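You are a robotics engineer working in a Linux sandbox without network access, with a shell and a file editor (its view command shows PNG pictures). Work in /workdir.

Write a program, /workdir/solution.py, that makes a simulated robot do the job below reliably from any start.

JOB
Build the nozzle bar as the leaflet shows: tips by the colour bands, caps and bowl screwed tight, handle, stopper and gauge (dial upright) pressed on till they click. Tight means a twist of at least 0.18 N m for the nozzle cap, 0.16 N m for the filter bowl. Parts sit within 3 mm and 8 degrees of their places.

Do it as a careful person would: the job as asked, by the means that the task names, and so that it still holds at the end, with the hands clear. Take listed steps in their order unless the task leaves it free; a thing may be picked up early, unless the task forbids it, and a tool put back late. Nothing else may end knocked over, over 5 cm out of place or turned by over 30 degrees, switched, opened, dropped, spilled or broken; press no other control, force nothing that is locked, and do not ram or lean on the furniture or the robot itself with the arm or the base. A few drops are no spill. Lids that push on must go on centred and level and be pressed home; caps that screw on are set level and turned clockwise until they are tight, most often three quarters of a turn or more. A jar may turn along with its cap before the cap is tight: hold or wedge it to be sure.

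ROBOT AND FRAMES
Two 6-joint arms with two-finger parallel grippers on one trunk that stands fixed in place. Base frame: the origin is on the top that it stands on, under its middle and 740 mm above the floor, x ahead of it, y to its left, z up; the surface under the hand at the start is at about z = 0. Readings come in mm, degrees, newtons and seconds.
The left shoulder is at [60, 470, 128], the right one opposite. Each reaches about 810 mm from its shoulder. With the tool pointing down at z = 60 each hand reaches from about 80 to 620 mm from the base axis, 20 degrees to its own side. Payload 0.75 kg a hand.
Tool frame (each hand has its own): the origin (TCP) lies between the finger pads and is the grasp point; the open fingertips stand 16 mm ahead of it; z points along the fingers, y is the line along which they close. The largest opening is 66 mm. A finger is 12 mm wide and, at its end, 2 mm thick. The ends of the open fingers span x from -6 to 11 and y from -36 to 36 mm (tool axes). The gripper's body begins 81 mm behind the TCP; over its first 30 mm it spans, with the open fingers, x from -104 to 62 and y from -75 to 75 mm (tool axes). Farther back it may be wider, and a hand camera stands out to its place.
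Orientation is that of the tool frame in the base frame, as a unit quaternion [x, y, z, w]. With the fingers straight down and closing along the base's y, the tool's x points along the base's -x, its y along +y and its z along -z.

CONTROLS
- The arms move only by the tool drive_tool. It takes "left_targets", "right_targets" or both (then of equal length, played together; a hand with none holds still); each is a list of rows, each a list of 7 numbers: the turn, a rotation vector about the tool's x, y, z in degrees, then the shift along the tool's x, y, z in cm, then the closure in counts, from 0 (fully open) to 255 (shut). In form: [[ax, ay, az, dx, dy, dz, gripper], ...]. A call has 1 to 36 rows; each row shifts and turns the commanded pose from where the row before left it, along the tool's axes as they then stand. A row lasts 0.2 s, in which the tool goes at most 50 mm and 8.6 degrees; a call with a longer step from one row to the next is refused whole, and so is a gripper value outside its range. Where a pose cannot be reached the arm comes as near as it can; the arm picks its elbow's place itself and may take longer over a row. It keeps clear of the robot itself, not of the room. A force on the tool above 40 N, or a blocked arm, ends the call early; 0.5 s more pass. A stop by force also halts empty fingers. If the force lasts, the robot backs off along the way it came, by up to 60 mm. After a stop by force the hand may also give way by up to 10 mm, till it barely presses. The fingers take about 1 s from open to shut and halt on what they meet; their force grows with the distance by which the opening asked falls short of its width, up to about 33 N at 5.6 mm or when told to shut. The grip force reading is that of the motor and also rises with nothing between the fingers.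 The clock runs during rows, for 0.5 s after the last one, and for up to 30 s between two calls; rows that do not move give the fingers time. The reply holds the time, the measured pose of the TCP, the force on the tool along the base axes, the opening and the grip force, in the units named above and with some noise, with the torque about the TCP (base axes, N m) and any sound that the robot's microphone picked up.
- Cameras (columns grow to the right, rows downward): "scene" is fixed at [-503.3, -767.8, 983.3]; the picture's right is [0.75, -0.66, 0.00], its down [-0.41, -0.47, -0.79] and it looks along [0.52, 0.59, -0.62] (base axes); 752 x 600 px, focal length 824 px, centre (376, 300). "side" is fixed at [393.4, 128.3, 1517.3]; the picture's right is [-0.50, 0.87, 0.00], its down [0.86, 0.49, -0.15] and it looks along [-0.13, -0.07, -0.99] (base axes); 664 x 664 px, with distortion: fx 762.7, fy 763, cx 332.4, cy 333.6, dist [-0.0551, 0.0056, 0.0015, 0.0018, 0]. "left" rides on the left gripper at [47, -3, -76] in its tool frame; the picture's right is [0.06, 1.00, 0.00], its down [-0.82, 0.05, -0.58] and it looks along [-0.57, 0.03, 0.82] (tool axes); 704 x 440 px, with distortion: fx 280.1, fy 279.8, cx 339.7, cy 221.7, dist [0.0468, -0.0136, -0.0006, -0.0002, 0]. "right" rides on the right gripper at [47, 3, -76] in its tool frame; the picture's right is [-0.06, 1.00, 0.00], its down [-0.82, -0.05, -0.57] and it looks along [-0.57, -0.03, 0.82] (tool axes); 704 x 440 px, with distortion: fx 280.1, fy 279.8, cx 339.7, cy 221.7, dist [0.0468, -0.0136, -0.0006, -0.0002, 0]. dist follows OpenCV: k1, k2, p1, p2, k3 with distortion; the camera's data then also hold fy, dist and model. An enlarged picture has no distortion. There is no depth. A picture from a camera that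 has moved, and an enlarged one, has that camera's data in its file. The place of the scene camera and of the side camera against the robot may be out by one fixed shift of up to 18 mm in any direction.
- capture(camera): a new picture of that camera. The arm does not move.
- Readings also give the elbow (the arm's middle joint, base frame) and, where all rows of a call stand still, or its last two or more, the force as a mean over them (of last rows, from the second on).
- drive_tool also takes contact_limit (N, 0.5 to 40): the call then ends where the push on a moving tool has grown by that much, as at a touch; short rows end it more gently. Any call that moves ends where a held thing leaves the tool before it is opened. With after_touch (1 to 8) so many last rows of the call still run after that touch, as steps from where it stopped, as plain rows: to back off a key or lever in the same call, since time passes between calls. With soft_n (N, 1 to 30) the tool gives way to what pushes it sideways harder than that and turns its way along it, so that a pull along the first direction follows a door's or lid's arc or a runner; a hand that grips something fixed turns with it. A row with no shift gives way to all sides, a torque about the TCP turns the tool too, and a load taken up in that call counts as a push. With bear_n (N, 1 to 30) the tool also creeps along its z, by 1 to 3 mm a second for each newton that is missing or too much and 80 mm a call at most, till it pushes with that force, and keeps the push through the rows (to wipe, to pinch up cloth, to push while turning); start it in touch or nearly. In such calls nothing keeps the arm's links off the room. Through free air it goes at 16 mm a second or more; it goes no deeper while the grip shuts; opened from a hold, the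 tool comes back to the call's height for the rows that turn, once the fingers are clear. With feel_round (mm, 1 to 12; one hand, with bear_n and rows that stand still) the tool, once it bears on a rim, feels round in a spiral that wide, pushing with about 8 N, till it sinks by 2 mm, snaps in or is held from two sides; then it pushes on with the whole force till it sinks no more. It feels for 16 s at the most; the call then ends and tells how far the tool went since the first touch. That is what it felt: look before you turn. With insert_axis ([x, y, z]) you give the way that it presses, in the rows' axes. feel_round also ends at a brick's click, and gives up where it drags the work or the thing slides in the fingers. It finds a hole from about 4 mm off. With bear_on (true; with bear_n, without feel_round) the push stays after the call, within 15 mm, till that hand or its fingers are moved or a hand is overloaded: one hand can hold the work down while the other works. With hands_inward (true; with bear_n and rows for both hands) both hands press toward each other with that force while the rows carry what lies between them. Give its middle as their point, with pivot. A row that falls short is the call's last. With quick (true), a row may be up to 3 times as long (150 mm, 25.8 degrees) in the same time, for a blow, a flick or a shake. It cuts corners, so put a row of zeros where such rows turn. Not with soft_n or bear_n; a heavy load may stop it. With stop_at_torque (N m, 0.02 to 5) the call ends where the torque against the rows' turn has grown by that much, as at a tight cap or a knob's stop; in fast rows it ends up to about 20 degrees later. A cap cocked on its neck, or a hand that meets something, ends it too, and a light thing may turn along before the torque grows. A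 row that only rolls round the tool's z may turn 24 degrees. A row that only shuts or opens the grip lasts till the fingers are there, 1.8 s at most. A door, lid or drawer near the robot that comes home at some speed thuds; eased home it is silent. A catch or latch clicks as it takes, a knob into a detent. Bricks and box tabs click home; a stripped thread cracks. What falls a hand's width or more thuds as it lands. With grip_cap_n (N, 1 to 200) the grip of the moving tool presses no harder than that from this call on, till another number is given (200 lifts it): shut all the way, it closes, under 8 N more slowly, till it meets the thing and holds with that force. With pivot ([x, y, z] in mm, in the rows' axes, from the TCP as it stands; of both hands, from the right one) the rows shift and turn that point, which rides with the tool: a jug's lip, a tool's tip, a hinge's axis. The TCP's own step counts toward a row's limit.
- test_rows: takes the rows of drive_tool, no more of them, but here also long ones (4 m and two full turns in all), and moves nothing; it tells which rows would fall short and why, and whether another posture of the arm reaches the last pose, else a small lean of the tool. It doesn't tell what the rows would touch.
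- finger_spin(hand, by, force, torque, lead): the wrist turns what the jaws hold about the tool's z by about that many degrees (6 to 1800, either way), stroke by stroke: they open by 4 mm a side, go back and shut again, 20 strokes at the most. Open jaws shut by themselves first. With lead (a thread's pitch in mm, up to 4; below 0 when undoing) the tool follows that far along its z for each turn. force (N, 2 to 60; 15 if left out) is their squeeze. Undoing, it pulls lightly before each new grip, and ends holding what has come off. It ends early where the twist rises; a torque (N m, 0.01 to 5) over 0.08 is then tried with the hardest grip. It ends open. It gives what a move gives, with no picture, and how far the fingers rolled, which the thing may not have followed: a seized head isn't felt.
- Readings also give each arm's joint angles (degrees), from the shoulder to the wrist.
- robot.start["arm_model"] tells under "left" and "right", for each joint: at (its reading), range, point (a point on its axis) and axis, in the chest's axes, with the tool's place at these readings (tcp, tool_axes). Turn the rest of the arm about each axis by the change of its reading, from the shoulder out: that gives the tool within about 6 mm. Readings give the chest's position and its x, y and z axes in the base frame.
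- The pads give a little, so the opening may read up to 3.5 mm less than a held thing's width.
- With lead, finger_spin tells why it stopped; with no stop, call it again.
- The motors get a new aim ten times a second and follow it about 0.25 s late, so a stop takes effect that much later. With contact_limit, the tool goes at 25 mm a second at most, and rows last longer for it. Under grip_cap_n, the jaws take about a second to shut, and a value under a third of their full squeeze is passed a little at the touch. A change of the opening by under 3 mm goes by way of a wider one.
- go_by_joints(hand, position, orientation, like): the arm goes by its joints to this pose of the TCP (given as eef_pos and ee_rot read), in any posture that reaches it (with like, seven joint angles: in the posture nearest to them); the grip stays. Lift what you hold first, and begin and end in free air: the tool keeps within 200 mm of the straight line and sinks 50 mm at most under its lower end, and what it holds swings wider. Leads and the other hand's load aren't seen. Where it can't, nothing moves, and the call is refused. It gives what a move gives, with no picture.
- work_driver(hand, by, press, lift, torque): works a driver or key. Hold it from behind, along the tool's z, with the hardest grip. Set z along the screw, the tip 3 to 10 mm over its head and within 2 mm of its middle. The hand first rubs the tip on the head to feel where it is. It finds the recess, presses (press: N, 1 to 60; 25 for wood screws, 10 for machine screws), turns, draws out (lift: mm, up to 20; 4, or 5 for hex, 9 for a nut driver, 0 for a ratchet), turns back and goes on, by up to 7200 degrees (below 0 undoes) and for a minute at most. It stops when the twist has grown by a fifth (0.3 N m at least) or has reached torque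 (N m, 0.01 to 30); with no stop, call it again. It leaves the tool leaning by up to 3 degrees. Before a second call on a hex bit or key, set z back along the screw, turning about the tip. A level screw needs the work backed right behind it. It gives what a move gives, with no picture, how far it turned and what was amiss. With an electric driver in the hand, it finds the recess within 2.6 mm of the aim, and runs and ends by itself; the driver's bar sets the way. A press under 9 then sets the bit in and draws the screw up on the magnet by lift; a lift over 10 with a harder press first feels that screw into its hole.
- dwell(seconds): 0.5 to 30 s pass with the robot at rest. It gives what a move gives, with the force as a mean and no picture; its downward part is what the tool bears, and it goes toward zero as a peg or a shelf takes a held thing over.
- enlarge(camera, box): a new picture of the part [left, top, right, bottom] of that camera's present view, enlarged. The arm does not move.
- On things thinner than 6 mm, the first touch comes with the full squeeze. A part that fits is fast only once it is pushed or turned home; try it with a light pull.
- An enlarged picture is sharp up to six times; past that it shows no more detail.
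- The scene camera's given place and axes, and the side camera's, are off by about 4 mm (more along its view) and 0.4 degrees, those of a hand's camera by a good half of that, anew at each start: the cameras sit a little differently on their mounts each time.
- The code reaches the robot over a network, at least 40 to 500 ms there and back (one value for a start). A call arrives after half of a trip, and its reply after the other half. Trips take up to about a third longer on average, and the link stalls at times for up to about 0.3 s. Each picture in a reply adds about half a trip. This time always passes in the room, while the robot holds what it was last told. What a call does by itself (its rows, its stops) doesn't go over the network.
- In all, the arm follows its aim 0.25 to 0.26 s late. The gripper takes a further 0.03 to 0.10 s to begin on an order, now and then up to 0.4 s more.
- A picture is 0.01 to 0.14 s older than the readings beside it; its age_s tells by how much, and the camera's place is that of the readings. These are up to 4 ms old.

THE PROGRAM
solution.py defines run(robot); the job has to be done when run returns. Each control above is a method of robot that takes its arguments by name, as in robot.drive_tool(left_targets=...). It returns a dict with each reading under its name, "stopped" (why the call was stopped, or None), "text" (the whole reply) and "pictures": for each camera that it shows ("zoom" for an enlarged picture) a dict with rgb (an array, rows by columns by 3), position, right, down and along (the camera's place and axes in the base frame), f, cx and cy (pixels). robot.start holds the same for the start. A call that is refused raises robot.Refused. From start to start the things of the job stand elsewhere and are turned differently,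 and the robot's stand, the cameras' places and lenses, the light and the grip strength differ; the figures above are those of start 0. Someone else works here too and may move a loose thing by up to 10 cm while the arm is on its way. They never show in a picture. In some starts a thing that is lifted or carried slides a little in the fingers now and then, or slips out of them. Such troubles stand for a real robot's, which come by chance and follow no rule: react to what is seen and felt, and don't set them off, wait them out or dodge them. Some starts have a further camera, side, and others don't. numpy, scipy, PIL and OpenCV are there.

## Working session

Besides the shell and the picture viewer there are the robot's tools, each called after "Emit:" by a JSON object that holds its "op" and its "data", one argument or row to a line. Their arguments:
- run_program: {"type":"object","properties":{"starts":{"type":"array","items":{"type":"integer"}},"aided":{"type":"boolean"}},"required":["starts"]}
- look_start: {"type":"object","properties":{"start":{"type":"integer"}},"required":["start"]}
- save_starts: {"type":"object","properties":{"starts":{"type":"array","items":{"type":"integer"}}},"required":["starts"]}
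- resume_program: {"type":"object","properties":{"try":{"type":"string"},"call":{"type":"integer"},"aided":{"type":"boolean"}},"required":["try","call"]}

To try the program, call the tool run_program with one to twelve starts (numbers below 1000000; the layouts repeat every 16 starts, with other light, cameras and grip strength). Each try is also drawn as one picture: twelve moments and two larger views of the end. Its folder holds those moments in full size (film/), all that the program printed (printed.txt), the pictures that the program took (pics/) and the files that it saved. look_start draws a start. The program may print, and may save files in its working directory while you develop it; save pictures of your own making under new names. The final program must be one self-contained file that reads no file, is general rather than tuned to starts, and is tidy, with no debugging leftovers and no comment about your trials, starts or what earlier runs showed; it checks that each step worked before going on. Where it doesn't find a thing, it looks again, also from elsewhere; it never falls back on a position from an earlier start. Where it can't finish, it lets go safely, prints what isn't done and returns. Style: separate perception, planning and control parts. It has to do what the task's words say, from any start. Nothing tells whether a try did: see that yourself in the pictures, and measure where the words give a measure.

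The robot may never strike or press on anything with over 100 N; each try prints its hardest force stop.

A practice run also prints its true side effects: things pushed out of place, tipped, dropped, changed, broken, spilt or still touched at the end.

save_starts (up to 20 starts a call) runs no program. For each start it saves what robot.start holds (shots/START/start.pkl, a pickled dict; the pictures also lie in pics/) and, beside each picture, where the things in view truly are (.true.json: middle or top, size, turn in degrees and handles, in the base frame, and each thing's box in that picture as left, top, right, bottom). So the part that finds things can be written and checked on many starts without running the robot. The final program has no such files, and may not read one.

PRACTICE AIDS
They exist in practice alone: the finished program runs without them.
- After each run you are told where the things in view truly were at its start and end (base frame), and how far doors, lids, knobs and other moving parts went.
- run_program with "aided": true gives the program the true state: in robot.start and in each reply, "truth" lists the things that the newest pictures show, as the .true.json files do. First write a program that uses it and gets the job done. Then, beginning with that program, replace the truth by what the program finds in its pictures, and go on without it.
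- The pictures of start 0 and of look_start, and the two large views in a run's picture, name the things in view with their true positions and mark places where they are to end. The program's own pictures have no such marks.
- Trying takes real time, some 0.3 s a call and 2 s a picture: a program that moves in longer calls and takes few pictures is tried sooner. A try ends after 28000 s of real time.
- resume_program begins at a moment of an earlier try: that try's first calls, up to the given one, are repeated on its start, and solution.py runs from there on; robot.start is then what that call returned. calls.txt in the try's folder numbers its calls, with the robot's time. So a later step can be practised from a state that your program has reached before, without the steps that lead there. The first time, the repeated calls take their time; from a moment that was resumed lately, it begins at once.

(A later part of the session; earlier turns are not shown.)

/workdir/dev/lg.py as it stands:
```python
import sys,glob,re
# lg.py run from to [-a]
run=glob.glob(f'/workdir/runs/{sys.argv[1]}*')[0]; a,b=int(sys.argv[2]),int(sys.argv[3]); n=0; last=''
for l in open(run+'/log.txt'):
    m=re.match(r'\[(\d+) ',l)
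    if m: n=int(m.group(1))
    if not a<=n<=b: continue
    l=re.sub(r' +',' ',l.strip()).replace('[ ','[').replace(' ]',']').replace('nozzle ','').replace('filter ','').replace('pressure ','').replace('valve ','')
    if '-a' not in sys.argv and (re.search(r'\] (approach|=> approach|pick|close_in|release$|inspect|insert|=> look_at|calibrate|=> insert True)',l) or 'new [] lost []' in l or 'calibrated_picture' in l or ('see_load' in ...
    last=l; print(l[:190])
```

View /workdir/pics/s.png

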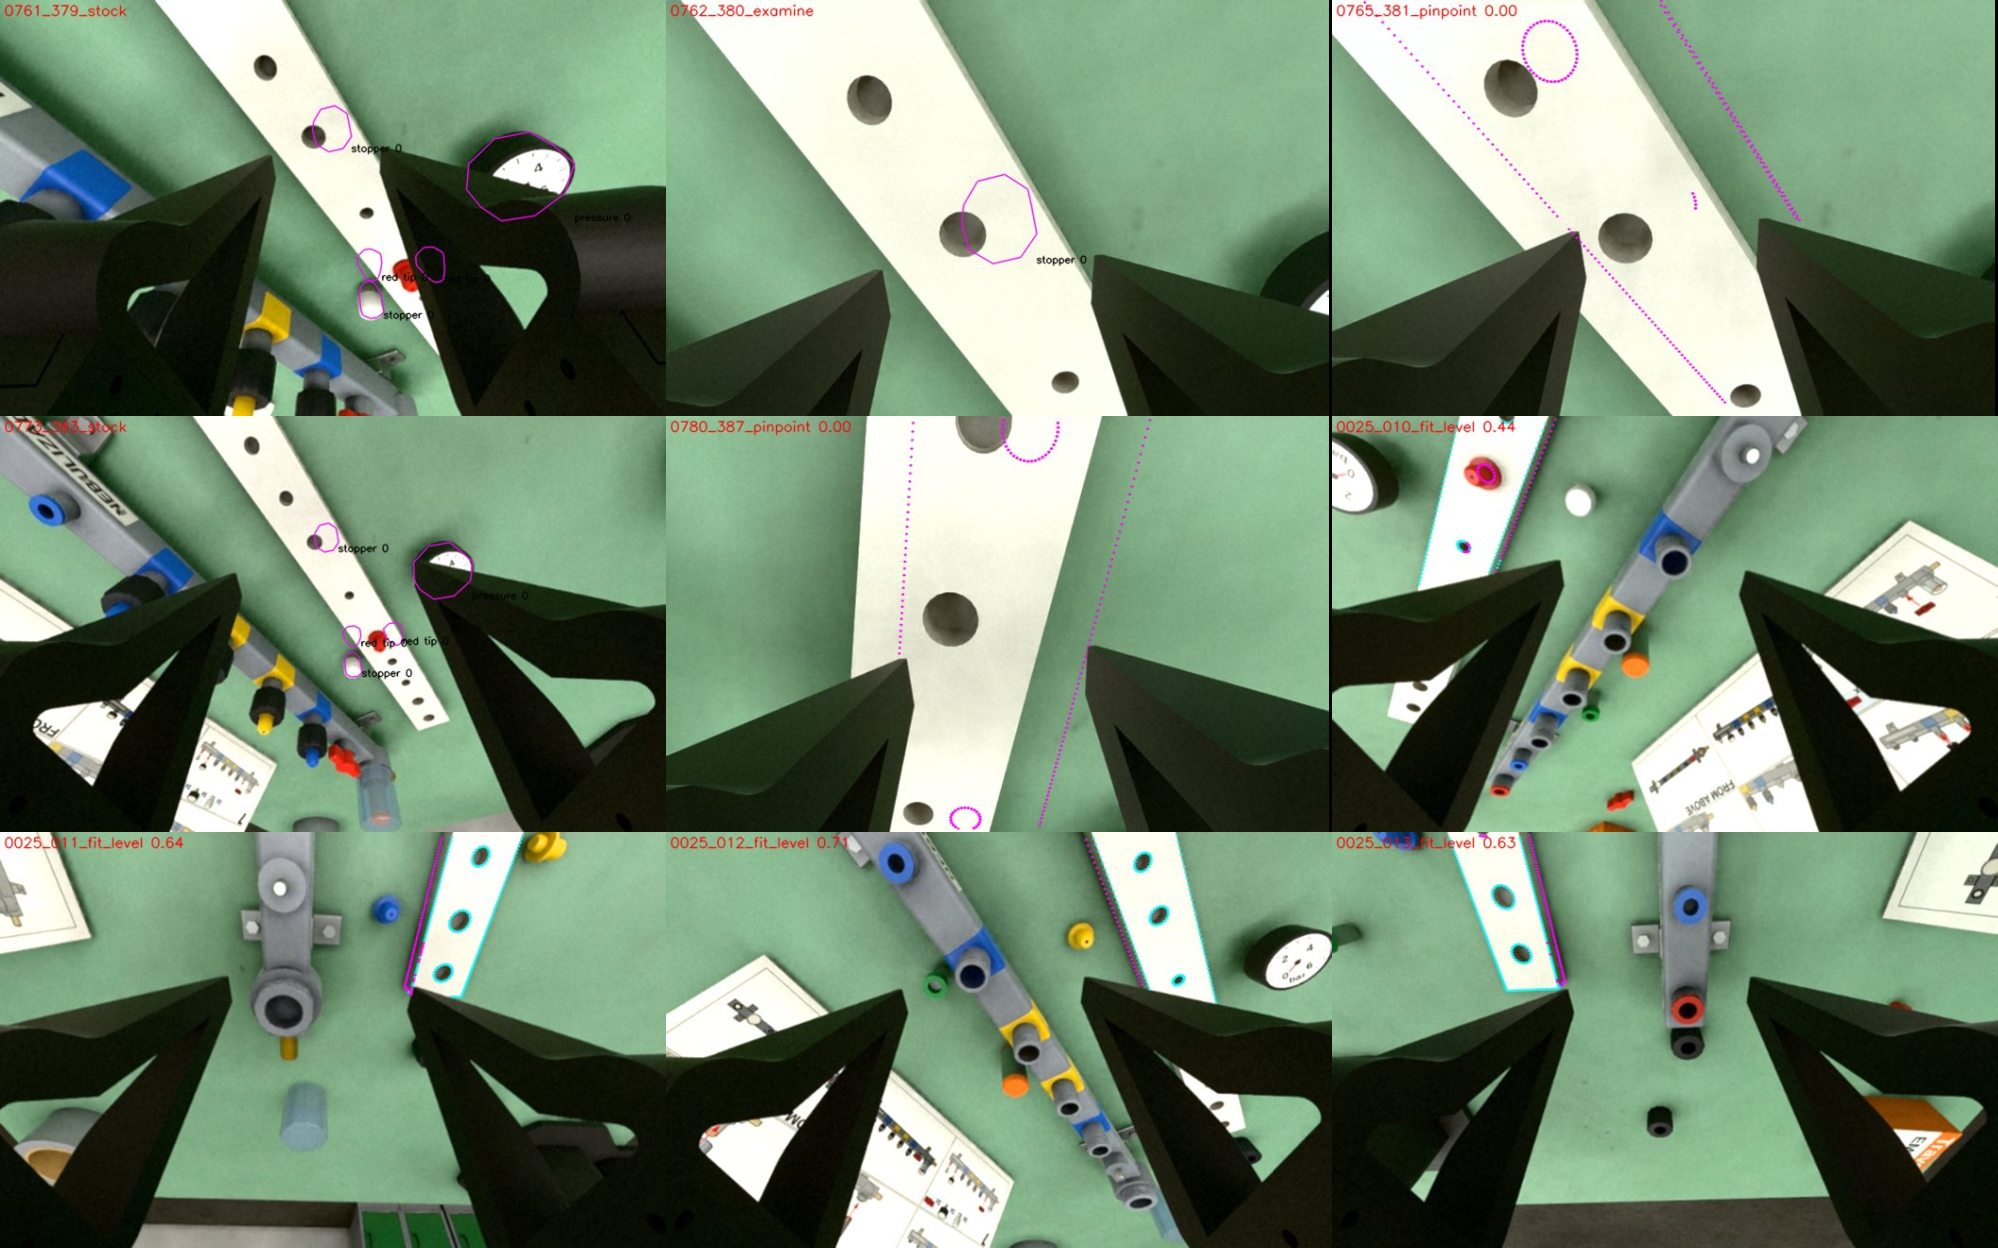

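```bash
cd /workdir && grep -n -E "passed its limit|red tip" runs/023_start43/log.txt | cut -c1-220 | head; python3 dev/lg.py 023_start43 195 262 | cut -c1-170
```

```text
44:[25 56]  stock 026 1.1s 6 new ['pressure gauge@[211.8 -28.5   0.5] t0.2 y0.0', 'strainer@[ 448.2 -151.6   -0. ] t0.1 y0.0', 'filter screen@[436.9 -43.2  -0.2] t0.4 y-0.1', 'red tip@[276.5  16.5  12. ] t0.0 y0.0', 'val
922:[713 1327]   stock 355 0.8s 6 new ['red tip@[317.3   5.3  -0.8] t0.1 y0.0'] lost []
1000:[776 1431]   stock 385 1.0s 5 new ['red tip@[293.8  18.2  11.8] t0.1 y0.0'] lost ['red tip@[276.5  16.5  12. ] t0.0 y0.0']
1022:[793 1457]   stock 391 1.1s 4 new [] lost ['red tip@[317.3   5.3  -0.8] t0.1 y0.0']
[195 347] settle miss [0.4 0.2 1.] F [-0.1 0.9 0.4]
[202 356] settle miss [5.1 -2.9 -3.3] F [-8.4 3.2 11.9]
[203 357] grip F [-4.7 2.2 10.4] z 16.5 open 10.8
[203 357] => close_in yellow tip@[242.9 85.9 10.1] t104.7 y-16.6
[205 359] fit 142_see_load score 0.01 n 87 chg [-0.1 -0. -0. 0.2 -0. -0.1]
[205 359] choose_placing P(True [404.1 -15. 80.] t0.0 y9.9 c26.3)
[205 359] move right [394.8 -16.1 114.9] t119.8 y-172.1 yellow tip@[4.8 -0.1 13.5] t119.8 y175.1
[207 369] fit 144_see_load score 0.00 n 74 chg [-0. 0. 0. -0. 0. 0.]
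[207 369] fit 146_sight_socket score 0.58 n 333 chg [4. 0. 3.2 0.1 -0.5 -0.5]
[213 377] settle miss [-1. -1.3 -6.] F [-8.3 -7.9 24.6]
[214 377] fit 147_see_load score 0.00 n 89 chg [-0. -0. -0. 0.3 -0. -0.1]
[214 377] fit 149_sight_socket score 0.61 n 353 chg [4.1 0.2 3.3 0.2 -0.6 -0.5]
[220 385] settle miss [-1.4 -1. -4.] F [-3.8 -4. 36.6]
[222 387] => insert False
[222 387] choose_placing P(True [404.1 -15. 80.] t0.0 y9.8 c25.5)
[222 387] move right [394.8 -16.1 114.9] t119.8 y-171.7 yellow tip@[4.8 -0.1 13.5] t119.8 y175.3
[224 390] fit 150_see_load score 0.00 n 74 chg [-0. 0. 0. -0. -0. 0.]
[224 390] fit 152_sight_socket score 0.64 n 333 chg [4.1 0.1 3. 0.1 -0.6 -0.5]
[228 395] settle miss [-0.4 0.3 -0.1] F [-1.4 -2.1 1.2]
[229 395] fit 153_see_load score 0.04 n 116 chg [-0.1 0.1 -0. 0.1 0.1 -0.1]
[229 395] fit 155_sight_socket score 0.59 n 404 chg [3.9 0.1 3.1 0.1 -0.5 -0.5]
[235 404] settle miss [0.2 -0.5 -0.7] F [0.9 2. -1.8]
[238 407] fit 156_see_load score 0.27 n 114 chg [-0.3 0. -0. 0. 0.6 0.]
[238 407] fit 158_sight_socket score 0.42 n 429 chg [4.2 0.2 3.6 0.3 -0.8 -0.6]
[240 412] => release yellow tip@[407.3 -13.7 84.2] t0.7 y9.2
[241 412] fit 159_inspect score 0.40 n 396 chg [3.6 -0.1 3.5 0.2 -0.6 -0.6]
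[241 412] fit 160_inspect score 0.47 n 150 chg [0.7 0.6 0.1 -0.1 0.2 -4.2]
[241 412] fit 161_inspect score 0.48 n 147 chg [0.6 -0.8 -0.5 -0.3 0.1 0.9]
[241 412] ==== ADVANCE yellow tip 3 try 1
[241 412] choose_grasp G(right lean0 w13 o28 c0.0)
[241 412] move right [334.9 -118.5 79.1] t180.0 y111.7 None
[244 419] stock 163 1.1s 13 new ['stopper@[280.2 -103.1 6.] t0.0 y1.3'] lost []
[245 419] examine 164 yellow tip@[334. -117.5 0.2] t0.2 y-0.0 moved [0.1 -1.3 0.6]
[245 419] choose_grasp G(right lean0 w13 o28 c0.0)
[248 425] fit 165_pinpoint score 0.31 n 203 chg [0.1 0. -0.4 0.1 0.1 -0.]
[249 427] settle miss [-0.4 0.9 -0.1] F [0.2 1. 0.4]
[250 429] settle miss [0.1 -0.1 1.2] F [-0.7 0.9 1.4]
[251 431] grip F [0.1 1.4 4.1] z 27.7 open 10.8
[251 431] => close_in yellow tip@[334.1 -117.5 -0.2] t0.1 y-0.0
[253 433] fit 166_see_load score 0.24 n 151 chg [-0.2 -0. -0.2 0.3 0.2 0.]
[253 433] choose_placing P(True [405.9 -85. 80.] t0.0 y71.2 c0.4)
[253 433] move right [408.7 -84.8 132.1] t179.8 y-177.4 yellow tip@[2.9 -0.2 28.1] t179.8 y111.4
[255 438] fit 168_see_load score 0.24 n 153 chg [-0. 0.1 -0.1 0.4 0.1 -0.]
[255 438] fit 170_sight_socket score 0.55 n 797 chg [0.5 -0.4 0.7 -0.1 -0.3 0.]
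[261 446] settle miss [0.5 0.9 1.1] F [2.4 2.5 -0.5]
[262 446] fit 171_see_load score 0.25 n 154 chg [0. 0.1 0.1 0.3 -0. -0.]
[262 446] fit 173_sight_socket score 0.53 n 843 chg [1. -0.2 0.7 -0.1 -0.4 -0.]
```

```bash
cd /workdir && python3 dev/lg.py 023_start45 75 125 | cut -c1-200;  python3 dev/lg.py 023_start45 340 385 | cut -c1-200
```

```text
[77 159] fit 071_pinpoint score 0.39 n 182 chg [-0.3 0.1 0.3 0.5 0.6 -0.1]
[78 161] settle miss [0.3 -0.7 -3.6] F [-0.8 0.7 1.2]
[79 162] settle miss [-0.5 0.6 -0.6] F [-0.4 -1.4 1.3]
[80 164] grip F [-0.5 -0.9 5.5] z 41.6 open 18.1
[80 164] => close_in strainer@[257.6 160.9 0.5] t0.6 y-0.1
[82 166] fit 072_see_load score 0.25 n 185 chg [0.9 -0.2 0.2 -0.3 -0.9 0.]
[82 166] choose_placing P(True [310. 90. 54.] t0.0 y15.8 c0.1)
[82 166] move left [312.9 90.2 137.] t179.1 y-175.9 strainer@[2.3 -0.1 41.] t179.1 y168.3
[84 169] fit 074_see_load score 0.29 n 185 chg [-0. 0.1 -0.1 0.2 -0. 0.]
[84 169] fit 076_sight_socket score 0.52 n 861 chg [0.6 0.2 1.1 -0.2 0.1 -0.]
[87 173] settle miss [-0.3 -0.1 0.4] F [-0.4 0.1 -0.4]
[88 173] fit 077_see_load score 0.29 n 185 chg [-0. -0.1 0. -0.1 0. -0.]
[88 173] fit 079_sight_socket score 0.49 n 902 chg [1. -0.3 1.4 -0.2 0.1 -0.1]
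[88 173] settle miss [0. -0.4 0.6] F [-0.4 0.1 -0.4]
[91 178] fit 080_see_load score 0.32 n 150 chg [-0.3 0. 0.2 0.1 0.4 -0.]
[91 178] fit 082_sight_socket score 0.45 n 673 chg [1. -0.3 1.3 -0.2 0.1 -0.]
[93 182] => release strainer@[311.3 89.8 55.6] t1.0 y15.9
[94 182] fit 083_inspect score 0.51 n 889 chg [0.7 -0. 1.1 -0.2 0.1 -0.1]
[94 182] fit 084_inspect score 0.39 n 155 chg [0.3 -0.2 0. 0. 0.2 0.]
[94 182] fit 085_inspect score 0.40 n 156 chg [-0.1 0.3 -0.8 0.1 -0.3 0.]
[94 182] ==== ADVANCE strainer 3 try 1
[94 182] choose_grasp G(left lean9 w20 o35 c5.5)
[94 182] move left [276.9 97.8 90.6] t171.0 y-178.0 None
[98 188] examine 088 None moved None
strainer 3: the strainer isn't where it was
[98 188] recover strainer 3
[100 193] revisit strainer 2 strainer@[310.3 89.9 53.8] t0.5 y16.0
[100 193] move left [318.8 90. 131.] t180.0 y180.0 None
[103 195] fit 089_inspect score 0.49 n 896 chg [0.2 0.1 1. -0.2 0.2 -0.1]
[103 195] fit 090_inspect score 0.41 n 156 chg [0.4 -0.3 -0.2 0. 0.1 0.]
[103 195] fit 091_inspect score 0.41 n 157 chg [0.5 0.1 0.7 -0.1 0.1 -0.]
[103 195] look_at [284.3 98. 0.] 170
[103 195] move left [261.8 98. 170.] t180.0 y180.0 None
[105 197] stock 093 0.7s 16 new ['strainer@[284.5 98.6 -0.2] t0.0 y-0.0'] lost []
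[105 197] ==== ADVANCE strainer 3 try 2
[105 197] choose_grasp G(left lean9 w20 o35 c5.8)
[105 197] move left [277.2 98.4 90.4] t171.0 y-177.9 None
[109 202] examine 096 None moved None
strainer 3: the strainer isn't where it was
[109 202] recover strainer 3
[111 207] revisit strainer 2 strainer@[310.4 89.9 53.7] t0.4 y16.1
[111 207] move left [318.8 90. 131.] t180.0 y180.0 None
[114 210] fit 097_inspect score 0.50 n 909 chg [0.1 0. 0.7 -0.2 0.2 -0.]
[114 210] fit 098_inspect score 0.40 n 157 chg [0.4 -0.3 -0.1 -0. 0.2 0.]
[114 210] fit 099_inspect score 0.41 n 158 chg [0.3 -0. 0.6 -0.3 0.3 0.]
[114 210] look_at [284.5 98.6 0.] 170
[114 210] move left [262. 98.6 170.] t180.0 y180.0 None
[116 212] ==== ADVANCE strainer 3 try 3
[116 212] choose_grasp G(right lean6 w20 o35 c0.9)
[117 217] move right [134.2 -341.8 90.4] t174.0 y-107.3 None
[121 223] examine 104 strainer@[132.5 -350.4 -0.8] t0.5 y0.0 moved [0.1 0.2 0.2]
[121 223] choose_grasp G(right lean6 w20 o35 c0.8)
[124 227] fit 105_pinpoint score 0.48 n 171 chg [-0.4 -0.1 0.2 -0.1 0.1 0.1]
[124 227] settle miss [-0.6 -1.2 -4.6] F [-0.6 0.4 1.2]
[125 229] settle miss [-0.1 0.2 -0.] F [0.6 0.3 0.8]
[340 672] fit 294_see_load score 0.31 n 174 chg [-0.1 0.1 -0. 0.5 -0. 0.]
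[340 672] choose_placing P(True [310. 160. 80.] t0.0 y4.7 c0.1)
[340 672] move left [312.5 160.5 134.] t179.5 y-170.5 blue tip@[2.4 0.1 30.] t179.5 y-175.2
[342 675] fit 296_see_load score 0.35 n 175 chg [-0.1 0. -0.1 0.1 0.2 0.]
[342 675] fit 298_sight_socket score 0.47 n 771 chg [0.5 -0.2 0.9 -0.2 0.1 0.]
[346 680] settle miss [-0.5 -0.3 2.5] F [1. -1.9 0.1]
[347 680] fit 299_see_load score 0.34 n 175 chg [-0. -0. -0. -0. 0.1 0.]
[347 680] fit 301_sight_socket score 0.46 n 769 chg [0.2 0.1 0.4 -0.2 0.1 -0.]
[347 680] settle miss [-0.5 -0.1 2.2] F [1. -1.9 0.1]
[350 684] fit 302_see_load score 0.31 n 146 chg [0.2 0. -0. 0. -0.5 -0.]
[350 684] fit 304_sight_socket score 0.45 n 745 chg [0.4 -0.4 0.8 -0.2 0.1 -0.1]
[352 688] => release blue tip@[311.3 159.6 79.] t0.6 y4.8
[353 688] fit 305_inspect score 0.47 n 761 chg [0.3 -0.1 0.5 -0.2 0.2 -0.]
[353 688] fit 306_inspect score 0.35 n 186 chg [0.7 -0.7 -1.4 0.1 0.6 0.2]
[353 688] fit 307_inspect score 0.36 n 200 chg [0.1 -0. -0.7 0.5 1.2 0.]
[353 688] ==== ADVANCE yellow tip 2 try 1
[353 688] choose_grasp G(left lean58 w13 o28 c7.2) (1.6s)
[353 688] move left [78.3 168.1 49.5] t135.0 y3.9 None
[357 700] examine 310 yellow tip@[139.5 171.3 10.3] t104.4 y11.5 moved [-0.3 -0. 0.6]
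[357 700] choose_grasp G(left lean59 w13 o28 c7.0) (1.4s)
[360 705] fit 311_pinpoint score 0.40 n 207 chg [0.6 0.1 -0. -0. -0.3 -0.]
[362 708] settle miss [-0.3 -0.3 -0.1] F [-0.8 -0.1 0.7]
yellow tip 2: stopped in row 2 (left hand): the force on the tool passed its limit at 45 N (the readings are from after the stop); the commanded pose is now the measured one
[368 716] recover yellow tip 2
[370 719] look_at [128.5 171.5 0.] 170
[370 719] move left [139.8 191. 170.] t180.0 y60.0 None
[373 724] ==== ADVANCE yellow tip 2 try 2
[373 724] choose_grasp G(left lean59 w13 o28 c7.0) (1.5s)
[373 724] move left [77.2 166.3 48.5] t135.0 y4.6 None
[377 731] examine 316 yellow tip@[139.6 171.2 10.2] t104.3 y-0.8 moved [0.1 -0.1 -0.1]
[377 731] choose_grasp G(left lean59 w13 o28 c7.0) (1.4s)
[380 737] fit 317_pinpoint score 0.40 n 205 chg [0.4 -0.1 -0.1 -0.2 -0.2 -0.1]
[381 738] settle miss [-0.7 -0.6 0.5] F [-0.4 -0.2 0.5]
yellow tip 2: stopped in row 2 (left hand): the force on the tool passed its limit at 46 N (the readings are from after the stop); the commanded pose is now the measured one
```

```bash
cd /workdir; wc src/*; cat src/00_head* src/10_geometry* src/20_solids* src/30_models*
```

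```text
    17     79    562 src/00_head.py
   103    314   2417 src/10_geometry.py
   164   1096   8471 src/20_solids.py
   162   1153   8248 src/30_models.py
   246   1482  12404 src/40_fit.py
    96    559   4710 src/50_survey.py
   203   1303  10954 src/55_parts.py
    68    445   3786 src/57_world.py
    61    419   3207 src/60_linkage.py
   364   2459  19334 src/65_planner.py
   250   1298  11867 src/70_arm.py
   166    789   7499 src/75_crew.py
    66    303   2894 src/78_turner.py
   310   1361  13649 src/80_fitter.py
   126    540   5489 src/90_job.py
  2402  13600 115491 total
"""Builds the nozzle bar with two arms, guided by fixed cameras and hand cameras.

Parts of this file: geometry, models of the things, perception, planning, control, the job.
Lengths are in mm, angles in radians unless a name says otherwise; poses are 4 x 4 matrices.
"""
import contextlib
import functools
import itertools
from dataclasses import dataclass

import cv2
import numpy as np
from scipy.optimize import linear_sum_assignment
from scipy.spatial import ConvexHull
from scipy.spatial.distance import cdist
from scipy.spatial.transform import Rotation


# ======================================================================================
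# Geometry
# ======================================================================================

DEG = np.pi / 180
EX, EY, EZ = np.eye(3)


def unit(v):
    return v / np.maximum(np.linalg.norm(v, axis=-1, keepdims=True), 1e-12)


def wrap(angle, period=2 * np.pi):
    return (angle + period / 2) % period - period / 2


def angle_between(a, b):
    return np.arctan2(np.linalg.norm(np.cross(a, b)), a @ b)


def heading(v):
    return np.arctan2(v[1], v[0])


def rot(vector):
    return cv2.Rodrigues(np.asarray(vector, float))[0]


def rotvec(R):
    return Rotation.from_matrix(R).as_rotvec()


def swing(a, b):
    """The least rotation that takes direction a to direction b."""
    return rot(unit(np.cross(a, b)) * angle_between(a, b))


def frame(t=(0, 0, 0), R=None):
    T = np.eye(4)
    T[:3, 3] = t
    if R is not None:
        T[:3, :3] = R
    return T


def inverse(T):
    return frame(-T[:3, :3].T @ T[:3, 3], T[:3, :3].T)


def carry(T, points):
    return np.asarray(points, float) @ T[:3, :3].T + T[:3, 3]


def nudge(d):
    """The pose of a small change: a shift, then a rotation vector."""
    return frame(d[:3], rot(d[3:]))


def change(A, B):
    """The small change, in A's axes, that takes pose A to pose B."""
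    D = inverse(A) @ B
    return np.r_[D[:3, 3], rotvec(D[:3, :3])]


def blend(A, B, share):
    return A @ nudge(change(A, B) * share)


def lifted(T, height):
    return frame((0, 0, height)) @ T


def backed(T, distance):
    return T @ frame((0, 0, -distance))


def tilt(T):
    return angle_between(T[:3, 2], EZ)


def upright(T):
    return frame(T[:3, 3], swing(T[:3, 2], EZ) @ T[:3, :3])


def adjoint(T):
    """Takes a small change in a child's axes to its parent's; T is the child's pose."""
    R, (x, y, z) = T[:3, :3], T[:3, 3]
    lever = np.array([[0, -z, y], [z, 0, -x], [-y, x, 0]])
    return np.block([[R, lever @ R], [np.zeros((3, 3)), R]])


def spread(shift, turn_deg):
    """A covariance of small changes, from standard deviations."""
    return np.diag(np.r_[np.broadcast_to(shift, 3), np.broadcast_to(turn_deg, 3) * DEG] ** 2)


def spread_at(T, axes, shift, turn_deg):
    """The covariance of changes to pose T, from standard deviations in other axes."""
    lever = adjoint(inverse(T) @ axes)
    return lever @ spread(shift, turn_deg) @ lever.T


# ======================================================================================
# Solids and their paints
# ======================================================================================

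# The colours of a face that looks up and of an upright one, in a picture balanced on the table.
PAINTS = {
    "table": ((135, 180, 140), (135, 180, 140)), "grey": ((154, 162, 161), (112, 124, 115)),
    "steel": ((185, 195, 188), (110, 120, 108)), "hole": ((50, 50, 54), (30, 32, 33)),
    "blue": ((48, 100, 180), (12, 72, 138)), "yellow": ((230, 192, 55), (190, 152, 6)),
    "red": ((228, 58, 45), (140, 35, 15)), "green": ((50, 168, 75), (5, 92, 28)),
    "black": ((48, 49, 48), (16, 26, 18)), "dark": ((8, 16, 9), (3, 9, 4)),
    "white": ((250, 252, 242), (185, 195, 175)), "orange": ((250, 130, 45), (190, 100, 15)),
    "brass": ((160, 125, 10), (110, 95, 6)), "mesh": ((110, 130, 112), (68, 95, 70)),
    "glass": ((132, 162, 178), (105, 138, 138)), "finger": ((36, 42, 32), (26, 32, 22)),
    "plug": ((245, 248, 235), (140, 150, 128)), "pocket": ((115, 110, 95), (115, 110, 95)),
    "bore": ((85, 12, 4), (85, 12, 4)),
}
PAINT = {name: number for number, name in enumerate(PAINTS)}
PALETTE = np.array(list(PAINTS.values()), float)
TABLE_COLOUR = PALETTE[PAINT["table"], 0]


class Lathe:
    """A solid of revolution. Its profile runs from the foot's middle, round the outside, to the
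    top's middle, as (radius, height, paint of the face that ends there)."""

    def __init__(self, *profile, at=None):
        self.at = np.eye(4) if at is None else at
        self.r, self.z = np.array([corner[:2] for corner in profile], float).T
        self.paint = np.array([PAINT[corner[2]] for corner in profile[1:]])
        self.slant = unit(np.c_[np.diff(self.z), -np.diff(self.r)])
        self.middle = np.array([0, 0, (self.z.min() + self.z.max()) / 2])
        self.reach = np.hypot(self.r, self.z - self.middle[2]).max()
        self.sides = ConvexHull(np.c_[np.r_[self.r, -self.r], np.r_[self.z, self.z]]).equations
        self.corners = np.array([(r * np.cos(a), r * np.sin(a), z) for r, z in zip(self.r, self.z) if r > 0
                                 for a in np.arange(8) * np.pi / 4])

    def distance(self, points):
        """How far points lie outside the solid's hull."""
        flat = np.c_[np.hypot(points[:, 0], points[:, 1]), points[:, 2]]
        return (flat @ self.sides[:, :2].T + self.sides[:, 2]).max(1)

    def hit(self, eye, rays):
        """Where rays from the eye first meet the solid: distance, normal and paint."""
        r0, z0, dr, dz = self.r[:-1], self.z[:-1], np.diff(self.r), np.diff(self.z)
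        flat = np.abs(dz) < 1e-6
        slope = dr / np.where(flat, 1, dz)
        dx, dy, up = rays[:, :1], rays[:, 1:2], rays[:, 2:]
        at_eye = r0 + slope * (eye[2] - z0)
        a = dx * dx + dy * dy - (slope * up) ** 2
        b = eye[0] * dx + eye[1] * dy - at_eye * slope * up
        with np.errstate(invalid="ignore", divide="ignore"):
            root = np.sqrt(b * b - a * (eye[0] ** 2 + eye[1] ** 2 - at_eye ** 2))
            t = np.where(flat, (z0 - eye[2]) / up, (-b - np.sign(dz) * root) / a)
            radius = np.hypot(eye[0] + t * dx, eye[1] + t * dy)
            share = np.where(flat, (radius - r0) / dr, (eye[2] + t * up - z0) / dz)
            t = np.where((share >= 0) & (share <= 1) & (t > 0), t, np.inf)
        face = t.argmin(1)
        t = t[np.arange(len(t)), face]
        outward = unit(eye[:2] + np.minimum(t, 1e6)[:, None] * rays[:, :2])
        return t, np.c_[outward * self.slant[face, :1], self.slant[face, 1]], self.paint[face]

    def edges(self, eye, spacing):
        """Points and directions along its rims and along its outline as seen from the eye."""
        points, directions = [], []
        for r, z in zip(self.r, self.z):
            if r > 0:
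                angle = np.linspace(0, 2 * np.pi, int(2 * np.pi * r / spacing) + 8, endpoint=False)
                ring = np.c_[np.cos(angle), np.sin(angle), 0 * angle]
                points.append(ring * r + z * EZ)
                directions.append(np.cross(EZ, ring))
        for k, (outward, upward) in enumerate(self.slant):
            if outward > 0.3:
                lean = self.r[k] - upward / outward * (eye[2] - self.z[k])
                half = np.arccos(np.clip(lean / (np.hypot(*eye[:2]) + 1e-9), -1, 1))
                for angle in (heading(eye) - half, heading(eye) + half):
                    side = np.array([np.cos(angle), np.sin(angle), 0])
                    ends = np.outer(self.r[k:k + 2], side) + np.outer(self.z[k:k + 2], EZ)
                    points.append(points_along(*ends, spacing))
                    directions.append(np.tile(unit(ends[1] - ends[0]), (len(points[-1]), 1)))
        return np.vstack(points), np.vstack(directions)


class Block:
    """The convex solid spanned by some corners."""

    def __init__(self, corners, paint):
        self.at = np.eye(4)
        self.corners = np.array(corners, float)
        self.paint = PAINT[paint]
        hull = ConvexHull(self.corners)
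        self.planes = hull.equations[np.unique(hull.equations.round(4), axis=0, return_index=True)[1]]
        self.ridges = [
            (self.corners[np.delete(hull.simplices[a], k)], hull.equations[[a, b]])
            for a, neighbours in enumerate(hull.neighbors) for k, b in enumerate(neighbours)
            if a < b and hull.equations[a, :3] @ hull.equations[b, :3] < 0.9999]
        self.middle = self.corners.mean(0)
        self.reach = np.linalg.norm(self.corners - self.middle, axis=1).max()

    def distance(self, points):
        return (points @ self.planes[:, :3].T + self.planes[:, 3]).max(1)

    def hit(self, eye, rays):
        speed = rays @ self.planes[:, :3].T
        speed[speed == 0] = 1e-12
        t = -(self.planes[:, :3] @ eye + self.planes[:, 3]) / speed
        entry = np.where(speed < 0, t, -np.inf)
        first, last = entry.max(1), np.where(speed > 0, t, np.inf).min(1)
        return (np.where((first <= last) & (first > 0), first, np.inf),
                self.planes[entry.argmax(1), :3], np.full(len(rays), self.paint))

    def edges(self, eye, spacing):
        points, directions = [np.zeros((0, 3))], [np.zeros((0, 3))]
        for ends, planes in self.ridges:
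            facing = (planes[:, :3] @ eye + planes[:, 3] > 0).sum()
            if facing == 1 or facing == 2 and planes[0, :3] @ planes[1, :3] < 0.5:
                points.append(points_along(*ends, spacing))
                directions.append(np.tile(unit(ends[1] - ends[0]), (len(points[-1]), 1)))
        return np.vstack(points), np.vstack(directions)


def points_along(a, b, spacing):
    count = int(np.linalg.norm(b - a) / spacing + 0.5001)
    return a + np.outer((np.arange(count) + 0.5) / max(count, 1), b - a)


def box(xs, ys, zs, paint):
    return Block(list(itertools.product(xs, ys, zs)), paint)


def rounded_beam(half_width, ys, zs, radius, paint):
    """A beam along y whose long edges are rounded."""
    arc = [(np.cos(a), np.sin(a)) for a in np.linspace(0, np.pi / 2, 4)]
    return Block([(side * (half_width - radius + radius * c), y, z + way * radius * (s - 1))
                  for side in (-1, 1) for y in ys for way, z in zip((-1, 1), zs) for c, s in arc], paint)


def placed(solids, T):
    """Solids with their poses, when their model stands at T."""
    return [(solid, T @ solid.at) for solid in solids]


def distance_to(scene, points):
    """How far points lie from the nearest of some placed solids."""
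    return np.min([solid.distance(carry(inverse(T), points)) for solid, T in scene], 0)


def cast(scene, eye, rays):
    """What unit rays from the eye first meet among placed solids: distance, normal, paint and
    the solid's number."""
    distance, normal = np.full(len(rays), 1e6), np.tile(EZ, (len(rays), 1))
    paint, which = np.full(len(rays), PAINT["table"]), np.full(len(rays), -1)
    for number, (solid, T) in enumerate(scene):
        R = T[:3, :3]
        to_middle = R @ solid.middle + T[:3, 3] - eye
        near = np.flatnonzero(to_middle @ to_middle - (rays @ to_middle) ** 2 < solid.reach ** 2)
        if len(near):
            t, n, p = solid.hit((eye - T[:3, 3]) @ R, rays[near] @ R)
            nearer = t < distance[near]
            at = near[nearer]
            distance[at], normal[at], paint[at], which[at] = t[nearer], n[nearer] @ R.T, p[nearer], number
    return distance, normal, paint, which


# ======================================================================================
# Models of the things
# ======================================================================================

# The bar's axes: origin on the table under its middle, y along it to the filter, z up.
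BAR_TOP = 50.0
NECK_YS, NECK_TOP = (105.0, 35.0, -35.0, -105.0), 78.0
FILTER_Y, FILTER_TOP = 245.0, 70.0
STEM_Y, STEM_FOOT, STEM_TOP = 170.0, 64.0, 78.5
GAUGE_Y, STOPPER_Y, PORT_TOP = -175.0, -240.0, 66.7
BRACKETS = [box((-41, 41), (y - 13, y + 13), (0, 8), "steel") for y in (-207, 205)]


def bar_solids(bands):
    """The bare bar with these colours of the bands."""
    def post(y, *profile):
        return Lathe(*profile, at=frame((0, y, 0)))

    top = BAR_TOP
    solids = [
        rounded_beam(16.1, (-263.4, 277.5), (top - 30.5, top), 4, "grey"),
        post(FILTER_Y, (0, 30), (26, 30, "grey"), (26, 56, "grey"), (19.9, 56, "grey"),
             (19.9, FILTER_TOP - 1.2, "grey"), (19, FILTER_TOP - 0.2, "grey"), (13, FILTER_TOP - 0.2, "grey"),
             (13, 56, "hole"), (0, 56, "hole")),
        post(STEM_Y, (0, top), (13, top, "grey"), (13, STEM_FOOT, "grey"), (4, STEM_FOOT, "grey"),
             (4, STEM_TOP - 1, "steel"), (3, STEM_TOP, "steel"), (0, STEM_TOP, "steel")),
        Lathe((0, 277.5), (7.8, 277.5, "brass"), (7.8, 309, "brass"), (0, 309, "brass"),
              at=frame((0, 0, 35), rot(-EX * np.pi / 2)))]
    for y, colour in zip(NECK_YS, bands):
        solids.append(rounded_beam(16.15, (y - 14.6, y + 14.6), (top - 30.55, top + 0.05), 4, colour))
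        solids.append(post(y, (0, top), (10.8, top, "grey"), (10.8, NECK_TOP - 1, "grey"),
                           (10.1, NECK_TOP - 0.3, "grey"), (7.5, NECK_TOP - 0.3, "grey"),
                           (7.5, top + 1, "hole"), (0, top + 1, "hole")))
    for y, radius, bore, colour in ((GAUGE_Y, 9, 4.3, "blue"), (STOPPER_Y, 11, 6.3, "red")):
        solids.append(post(y, (0, top), (radius, top, "grey"), (radius, PORT_TOP - 2.8, "grey"),
                           (radius, PORT_TOP, colour), (bore, PORT_TOP, colour), (bore, top + 1, "hole"),
                           (0, top + 1, "hole")))
    return solids


# The rack's axes: origin on the table under its middle, y along it as on the bar.
RACK_HALF, RACK_TOP, STOPPER_POCKET_Y = (22.5, 245.5), 18.0, -55.0
POCKETS = {225: 7.4, 185: 7.4, 145: 5.4, 105: 5.4, 65: 5.4, 5: 4.4, -55: 6.4, -95: 5.4, -135: 5.4, -175: 7.4, -215: 7.4}
RACK = [box((-RACK_HALF[0], RACK_HALF[0]), (-RACK_HALF[1], RACK_HALF[1]), (0, RACK_TOP), "white"),
        *[Lathe((0, 0), (radius, 0, "pocket"), (radius, 0.1, "pocket"), (0, 0.1, "pocket"), at=frame((0, y, RACK_TOP)))
          for y, radius in POCKETS.items()]]

# The leaflet's axes: origin at the middle of its lower edge, y along that, leaning toward x.
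LEAFLET_HALF, LEAFLET_LENGTH = 212.0, 305.0
LEAFLET_UP = np.array([np.sin(30 * DEG), 0, np.cos(30 * DEG)])
LEAFLET = [Block([corner + y * EY for corner in (0 * EX, LEAFLET_UP * LEAFLET_LENGTH, 200 * EX)
                  for y in (-LEAFLET_HALF, LEAFLET_HALF)], "white")]


def pillar(radius, height, at):
    return Lathe((0, 0), (radius, 0, "finger"), (radius, height, "finger"), (0, height, "finger"), at=at)


# The robot's trunk and the pedestals of its arms, in its base frame.
ARM_FEET = ((60, 470, 0), (60, -470, 0))
ROBOT = [pillar(48, 30, frame()), pillar(38, 105, frame()),
         pillar(26, 700, frame((0, 0, 90), rot(-EY * 19 * DEG))),
         *[pillar(radius, height, frame(foot)) for foot in ARM_FEET for radius, height in ((104, 22), (62, 165))]]


def finger_solids(opening, *sections):
    """Both fingers in the tool's axes; a section is (z, least and most x, least and most y)."""
    return [Block([(x, side * (opening / 2 + y), z) for z, xs, ys in pair for x in xs for y in ys], "finger")
            for side in (-1, 1) for pair in zip(sections, sections[1:])]


FULL_OPENING = 66.0
FINGER_TIP = (16, (-1.45, 8.5), (-0.4, 1.3))
FINGER_OUTLINE = (FINGER_TIP, (-25, (-16.7, 10.8), (3.8, 35.6)))
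FINGER_BULK = (FINGER_TIP, (-25, (-17, 17), (3.5, 20)), (-62, (-35, 33), (5, 27)))


@dataclass(eq=False)
class Kind:
    """A kind of part. Its axes: origin at the middle of its foot, z up when it is in place."""
    name: str
    paint: str  # by which it is spotted
    solids: list
    tilts: tuple  # at which it can rest on the table, in degrees about its y
    width: float  # between the fingers
    pinch: float  # the height on its axis at which it is gripped
    pad: tuple  # where that point lies in the tool's axes
    turns: int = 0  # how many ways round are right for it; 0 for any
    pocket: float = 6.0  # the height of its foot when it stands in the rack
    slack: float = 0.25  # how far its true outline may be from the model's

    def __post_init__(self):
        self.corners = np.vstack([solid.corners for solid in self.solids])
        self.height = self.corners[:, 2].max()
        self.middle = self.height / 2 * EZ
        self.reach = np.linalg.norm(self.corners - self.middle, axis=1).max()

    def resting(self, tilt_deg, turn):
        """A pose in which it rests on the table with its middle over the origin."""
        R = rot(EZ * turn) @ rot(EY * tilt_deg * DEG)
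        return frame((*-(R @ self.middle)[:2], -(self.corners @ R[2]).min()), R)


def nozzle_tip(paint):
    return Kind(f"{paint} tip", paint, [Lathe(
        (0, 0), (5, 0, paint), (5, 6, paint), (9.9, 6, paint), (9.9, 8.8, paint), (6.7, 8.8, paint),
        (6.6, 19.5, paint), (4.15, 25, paint), (1.1, 25, paint), (0, 25, "hole"))],
        tilts=(0, 106), width=13.3, pinch=17, pad=(2.5, 0, 12.5), pocket=12)


TIPS = {paint: nozzle_tip(paint) for paint in ("blue", "yellow", "red")}
STRAINER = Kind("strainer", "green", [Lathe(
    (0, 0), (6.2, 0, "mesh"), (6.9, 0.7, "mesh"), (6.9, 24, "mesh"), (9.8, 24, "green"), (9.8, 32, "green"),
    (5.4, 32, "green"), (5.4, 24, "green"), (0, 24, "grey"))],
    tilts=(0, 84, 180), width=19.6, pinch=28, pad=(2.5, 0, 13))
CAP = Kind("nozzle cap", "black", [Lathe(
    (0, 20), (11.3, 20, "dark"), (11.3, 0, "dark"), (15.6, 0, "black"), (15.6, 22.6, "black"),
    (14.2, 24, "black"), (7, 24, "black"), (7, 20, "dark"), (0, 20, "dark"))],
    tilts=(0, 90, 180), width=32, pinch=14, pad=(0.5, 0, 10), slack=0.5)
SCREEN = Kind("filter screen", "orange", [Lathe(
    (0, 0), (10.5, 0, "orange"), (12, 1.5, "orange"), (12, 5, "orange"), (12, 53, "mesh"),
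    (12, 56.5, "orange"), (10.5, 58, "orange"), (0, 58, "orange"))],
    tilts=(0, 90), width=24, pinch=47, pad=(1.5, 0, 9))
BOWL = Kind("filter bowl", "glass", [Lathe((0, 0), (24.6, 0, "glass"), (24.6, 60, "glass"), (0, 60, "glass"))],
            tilts=(0, 90), width=49.3, pinch=45, pad=(0.5, 0, 7), slack=0.5)
HANDLE = Kind("valve handle", "red", [
    Lathe((0, 13), (4.3, 13, "bore"), (4.3, 0, "bore"), (11, 0, "red"), (11, 16, "red"), (0, 16, "red")),
    *[rounded_beam(5.3, ys, (0.3, 15.9), 1.5, "red") for ys in ((-27.5, -8), (8, 27.5))]],
    tilts=(0, 90, 180), width=22, pinch=9, pad=(2, 0, 11.5), turns=2)
GAUGE = Kind("pressure gauge", "black", [Lathe(
    (0, 0), (3.3, 0, "brass"), (4, 0.7, "brass"), (4, 12, "brass"), (7, 12, "brass"), (7, 22, "brass"),
    (22, 22, "black"), (22, 40, "black"), (19.6, 40, "black"), (0, 40, "white"))],
    tilts=(0, 50, 90, 180), width=44, pinch=31, pad=(1.5, 0, 9), turns=1)
STOPPER = Kind("stopper", "white", [Lathe(
    (0, 0), (5, 0, "plug"), (6, 1, "plug"), (6, 12, "plug"), (9.5, 12, "plug"), (9.5, 26, "plug"),
    (7.5, 28, "plug"), (0, 28, "plug"))],
    tilts=(0, 90, 180), width=19, pinch=22, pad=(2, 0, 11))
STOPPER_POCKET = frame((0, STOPPER_POCKET_Y, STOPPER.pocket))
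KINDS = [STRAINER, *TIPS.values(), CAP, SCREEN, BOWL, HANDLE, GAUGE, STOPPER]
HANDLE_SPAN = 55.0


@dataclass(eq=False)
class Part:
    kind: Kind
    pose: np.ndarray
    seen_from: float = np.inf  # the distance of the nearest camera that has seen it there
    dial_read: bool = False

    @property
    def turn_known(self):
        return self.kind is not GAUGE or self.dial_read

    @property
    def middle(self):
        return carry(self.pose, self.kind.middle)

    @property
    def solids(self):
        return placed(self.kind.solids, self.pose)
```

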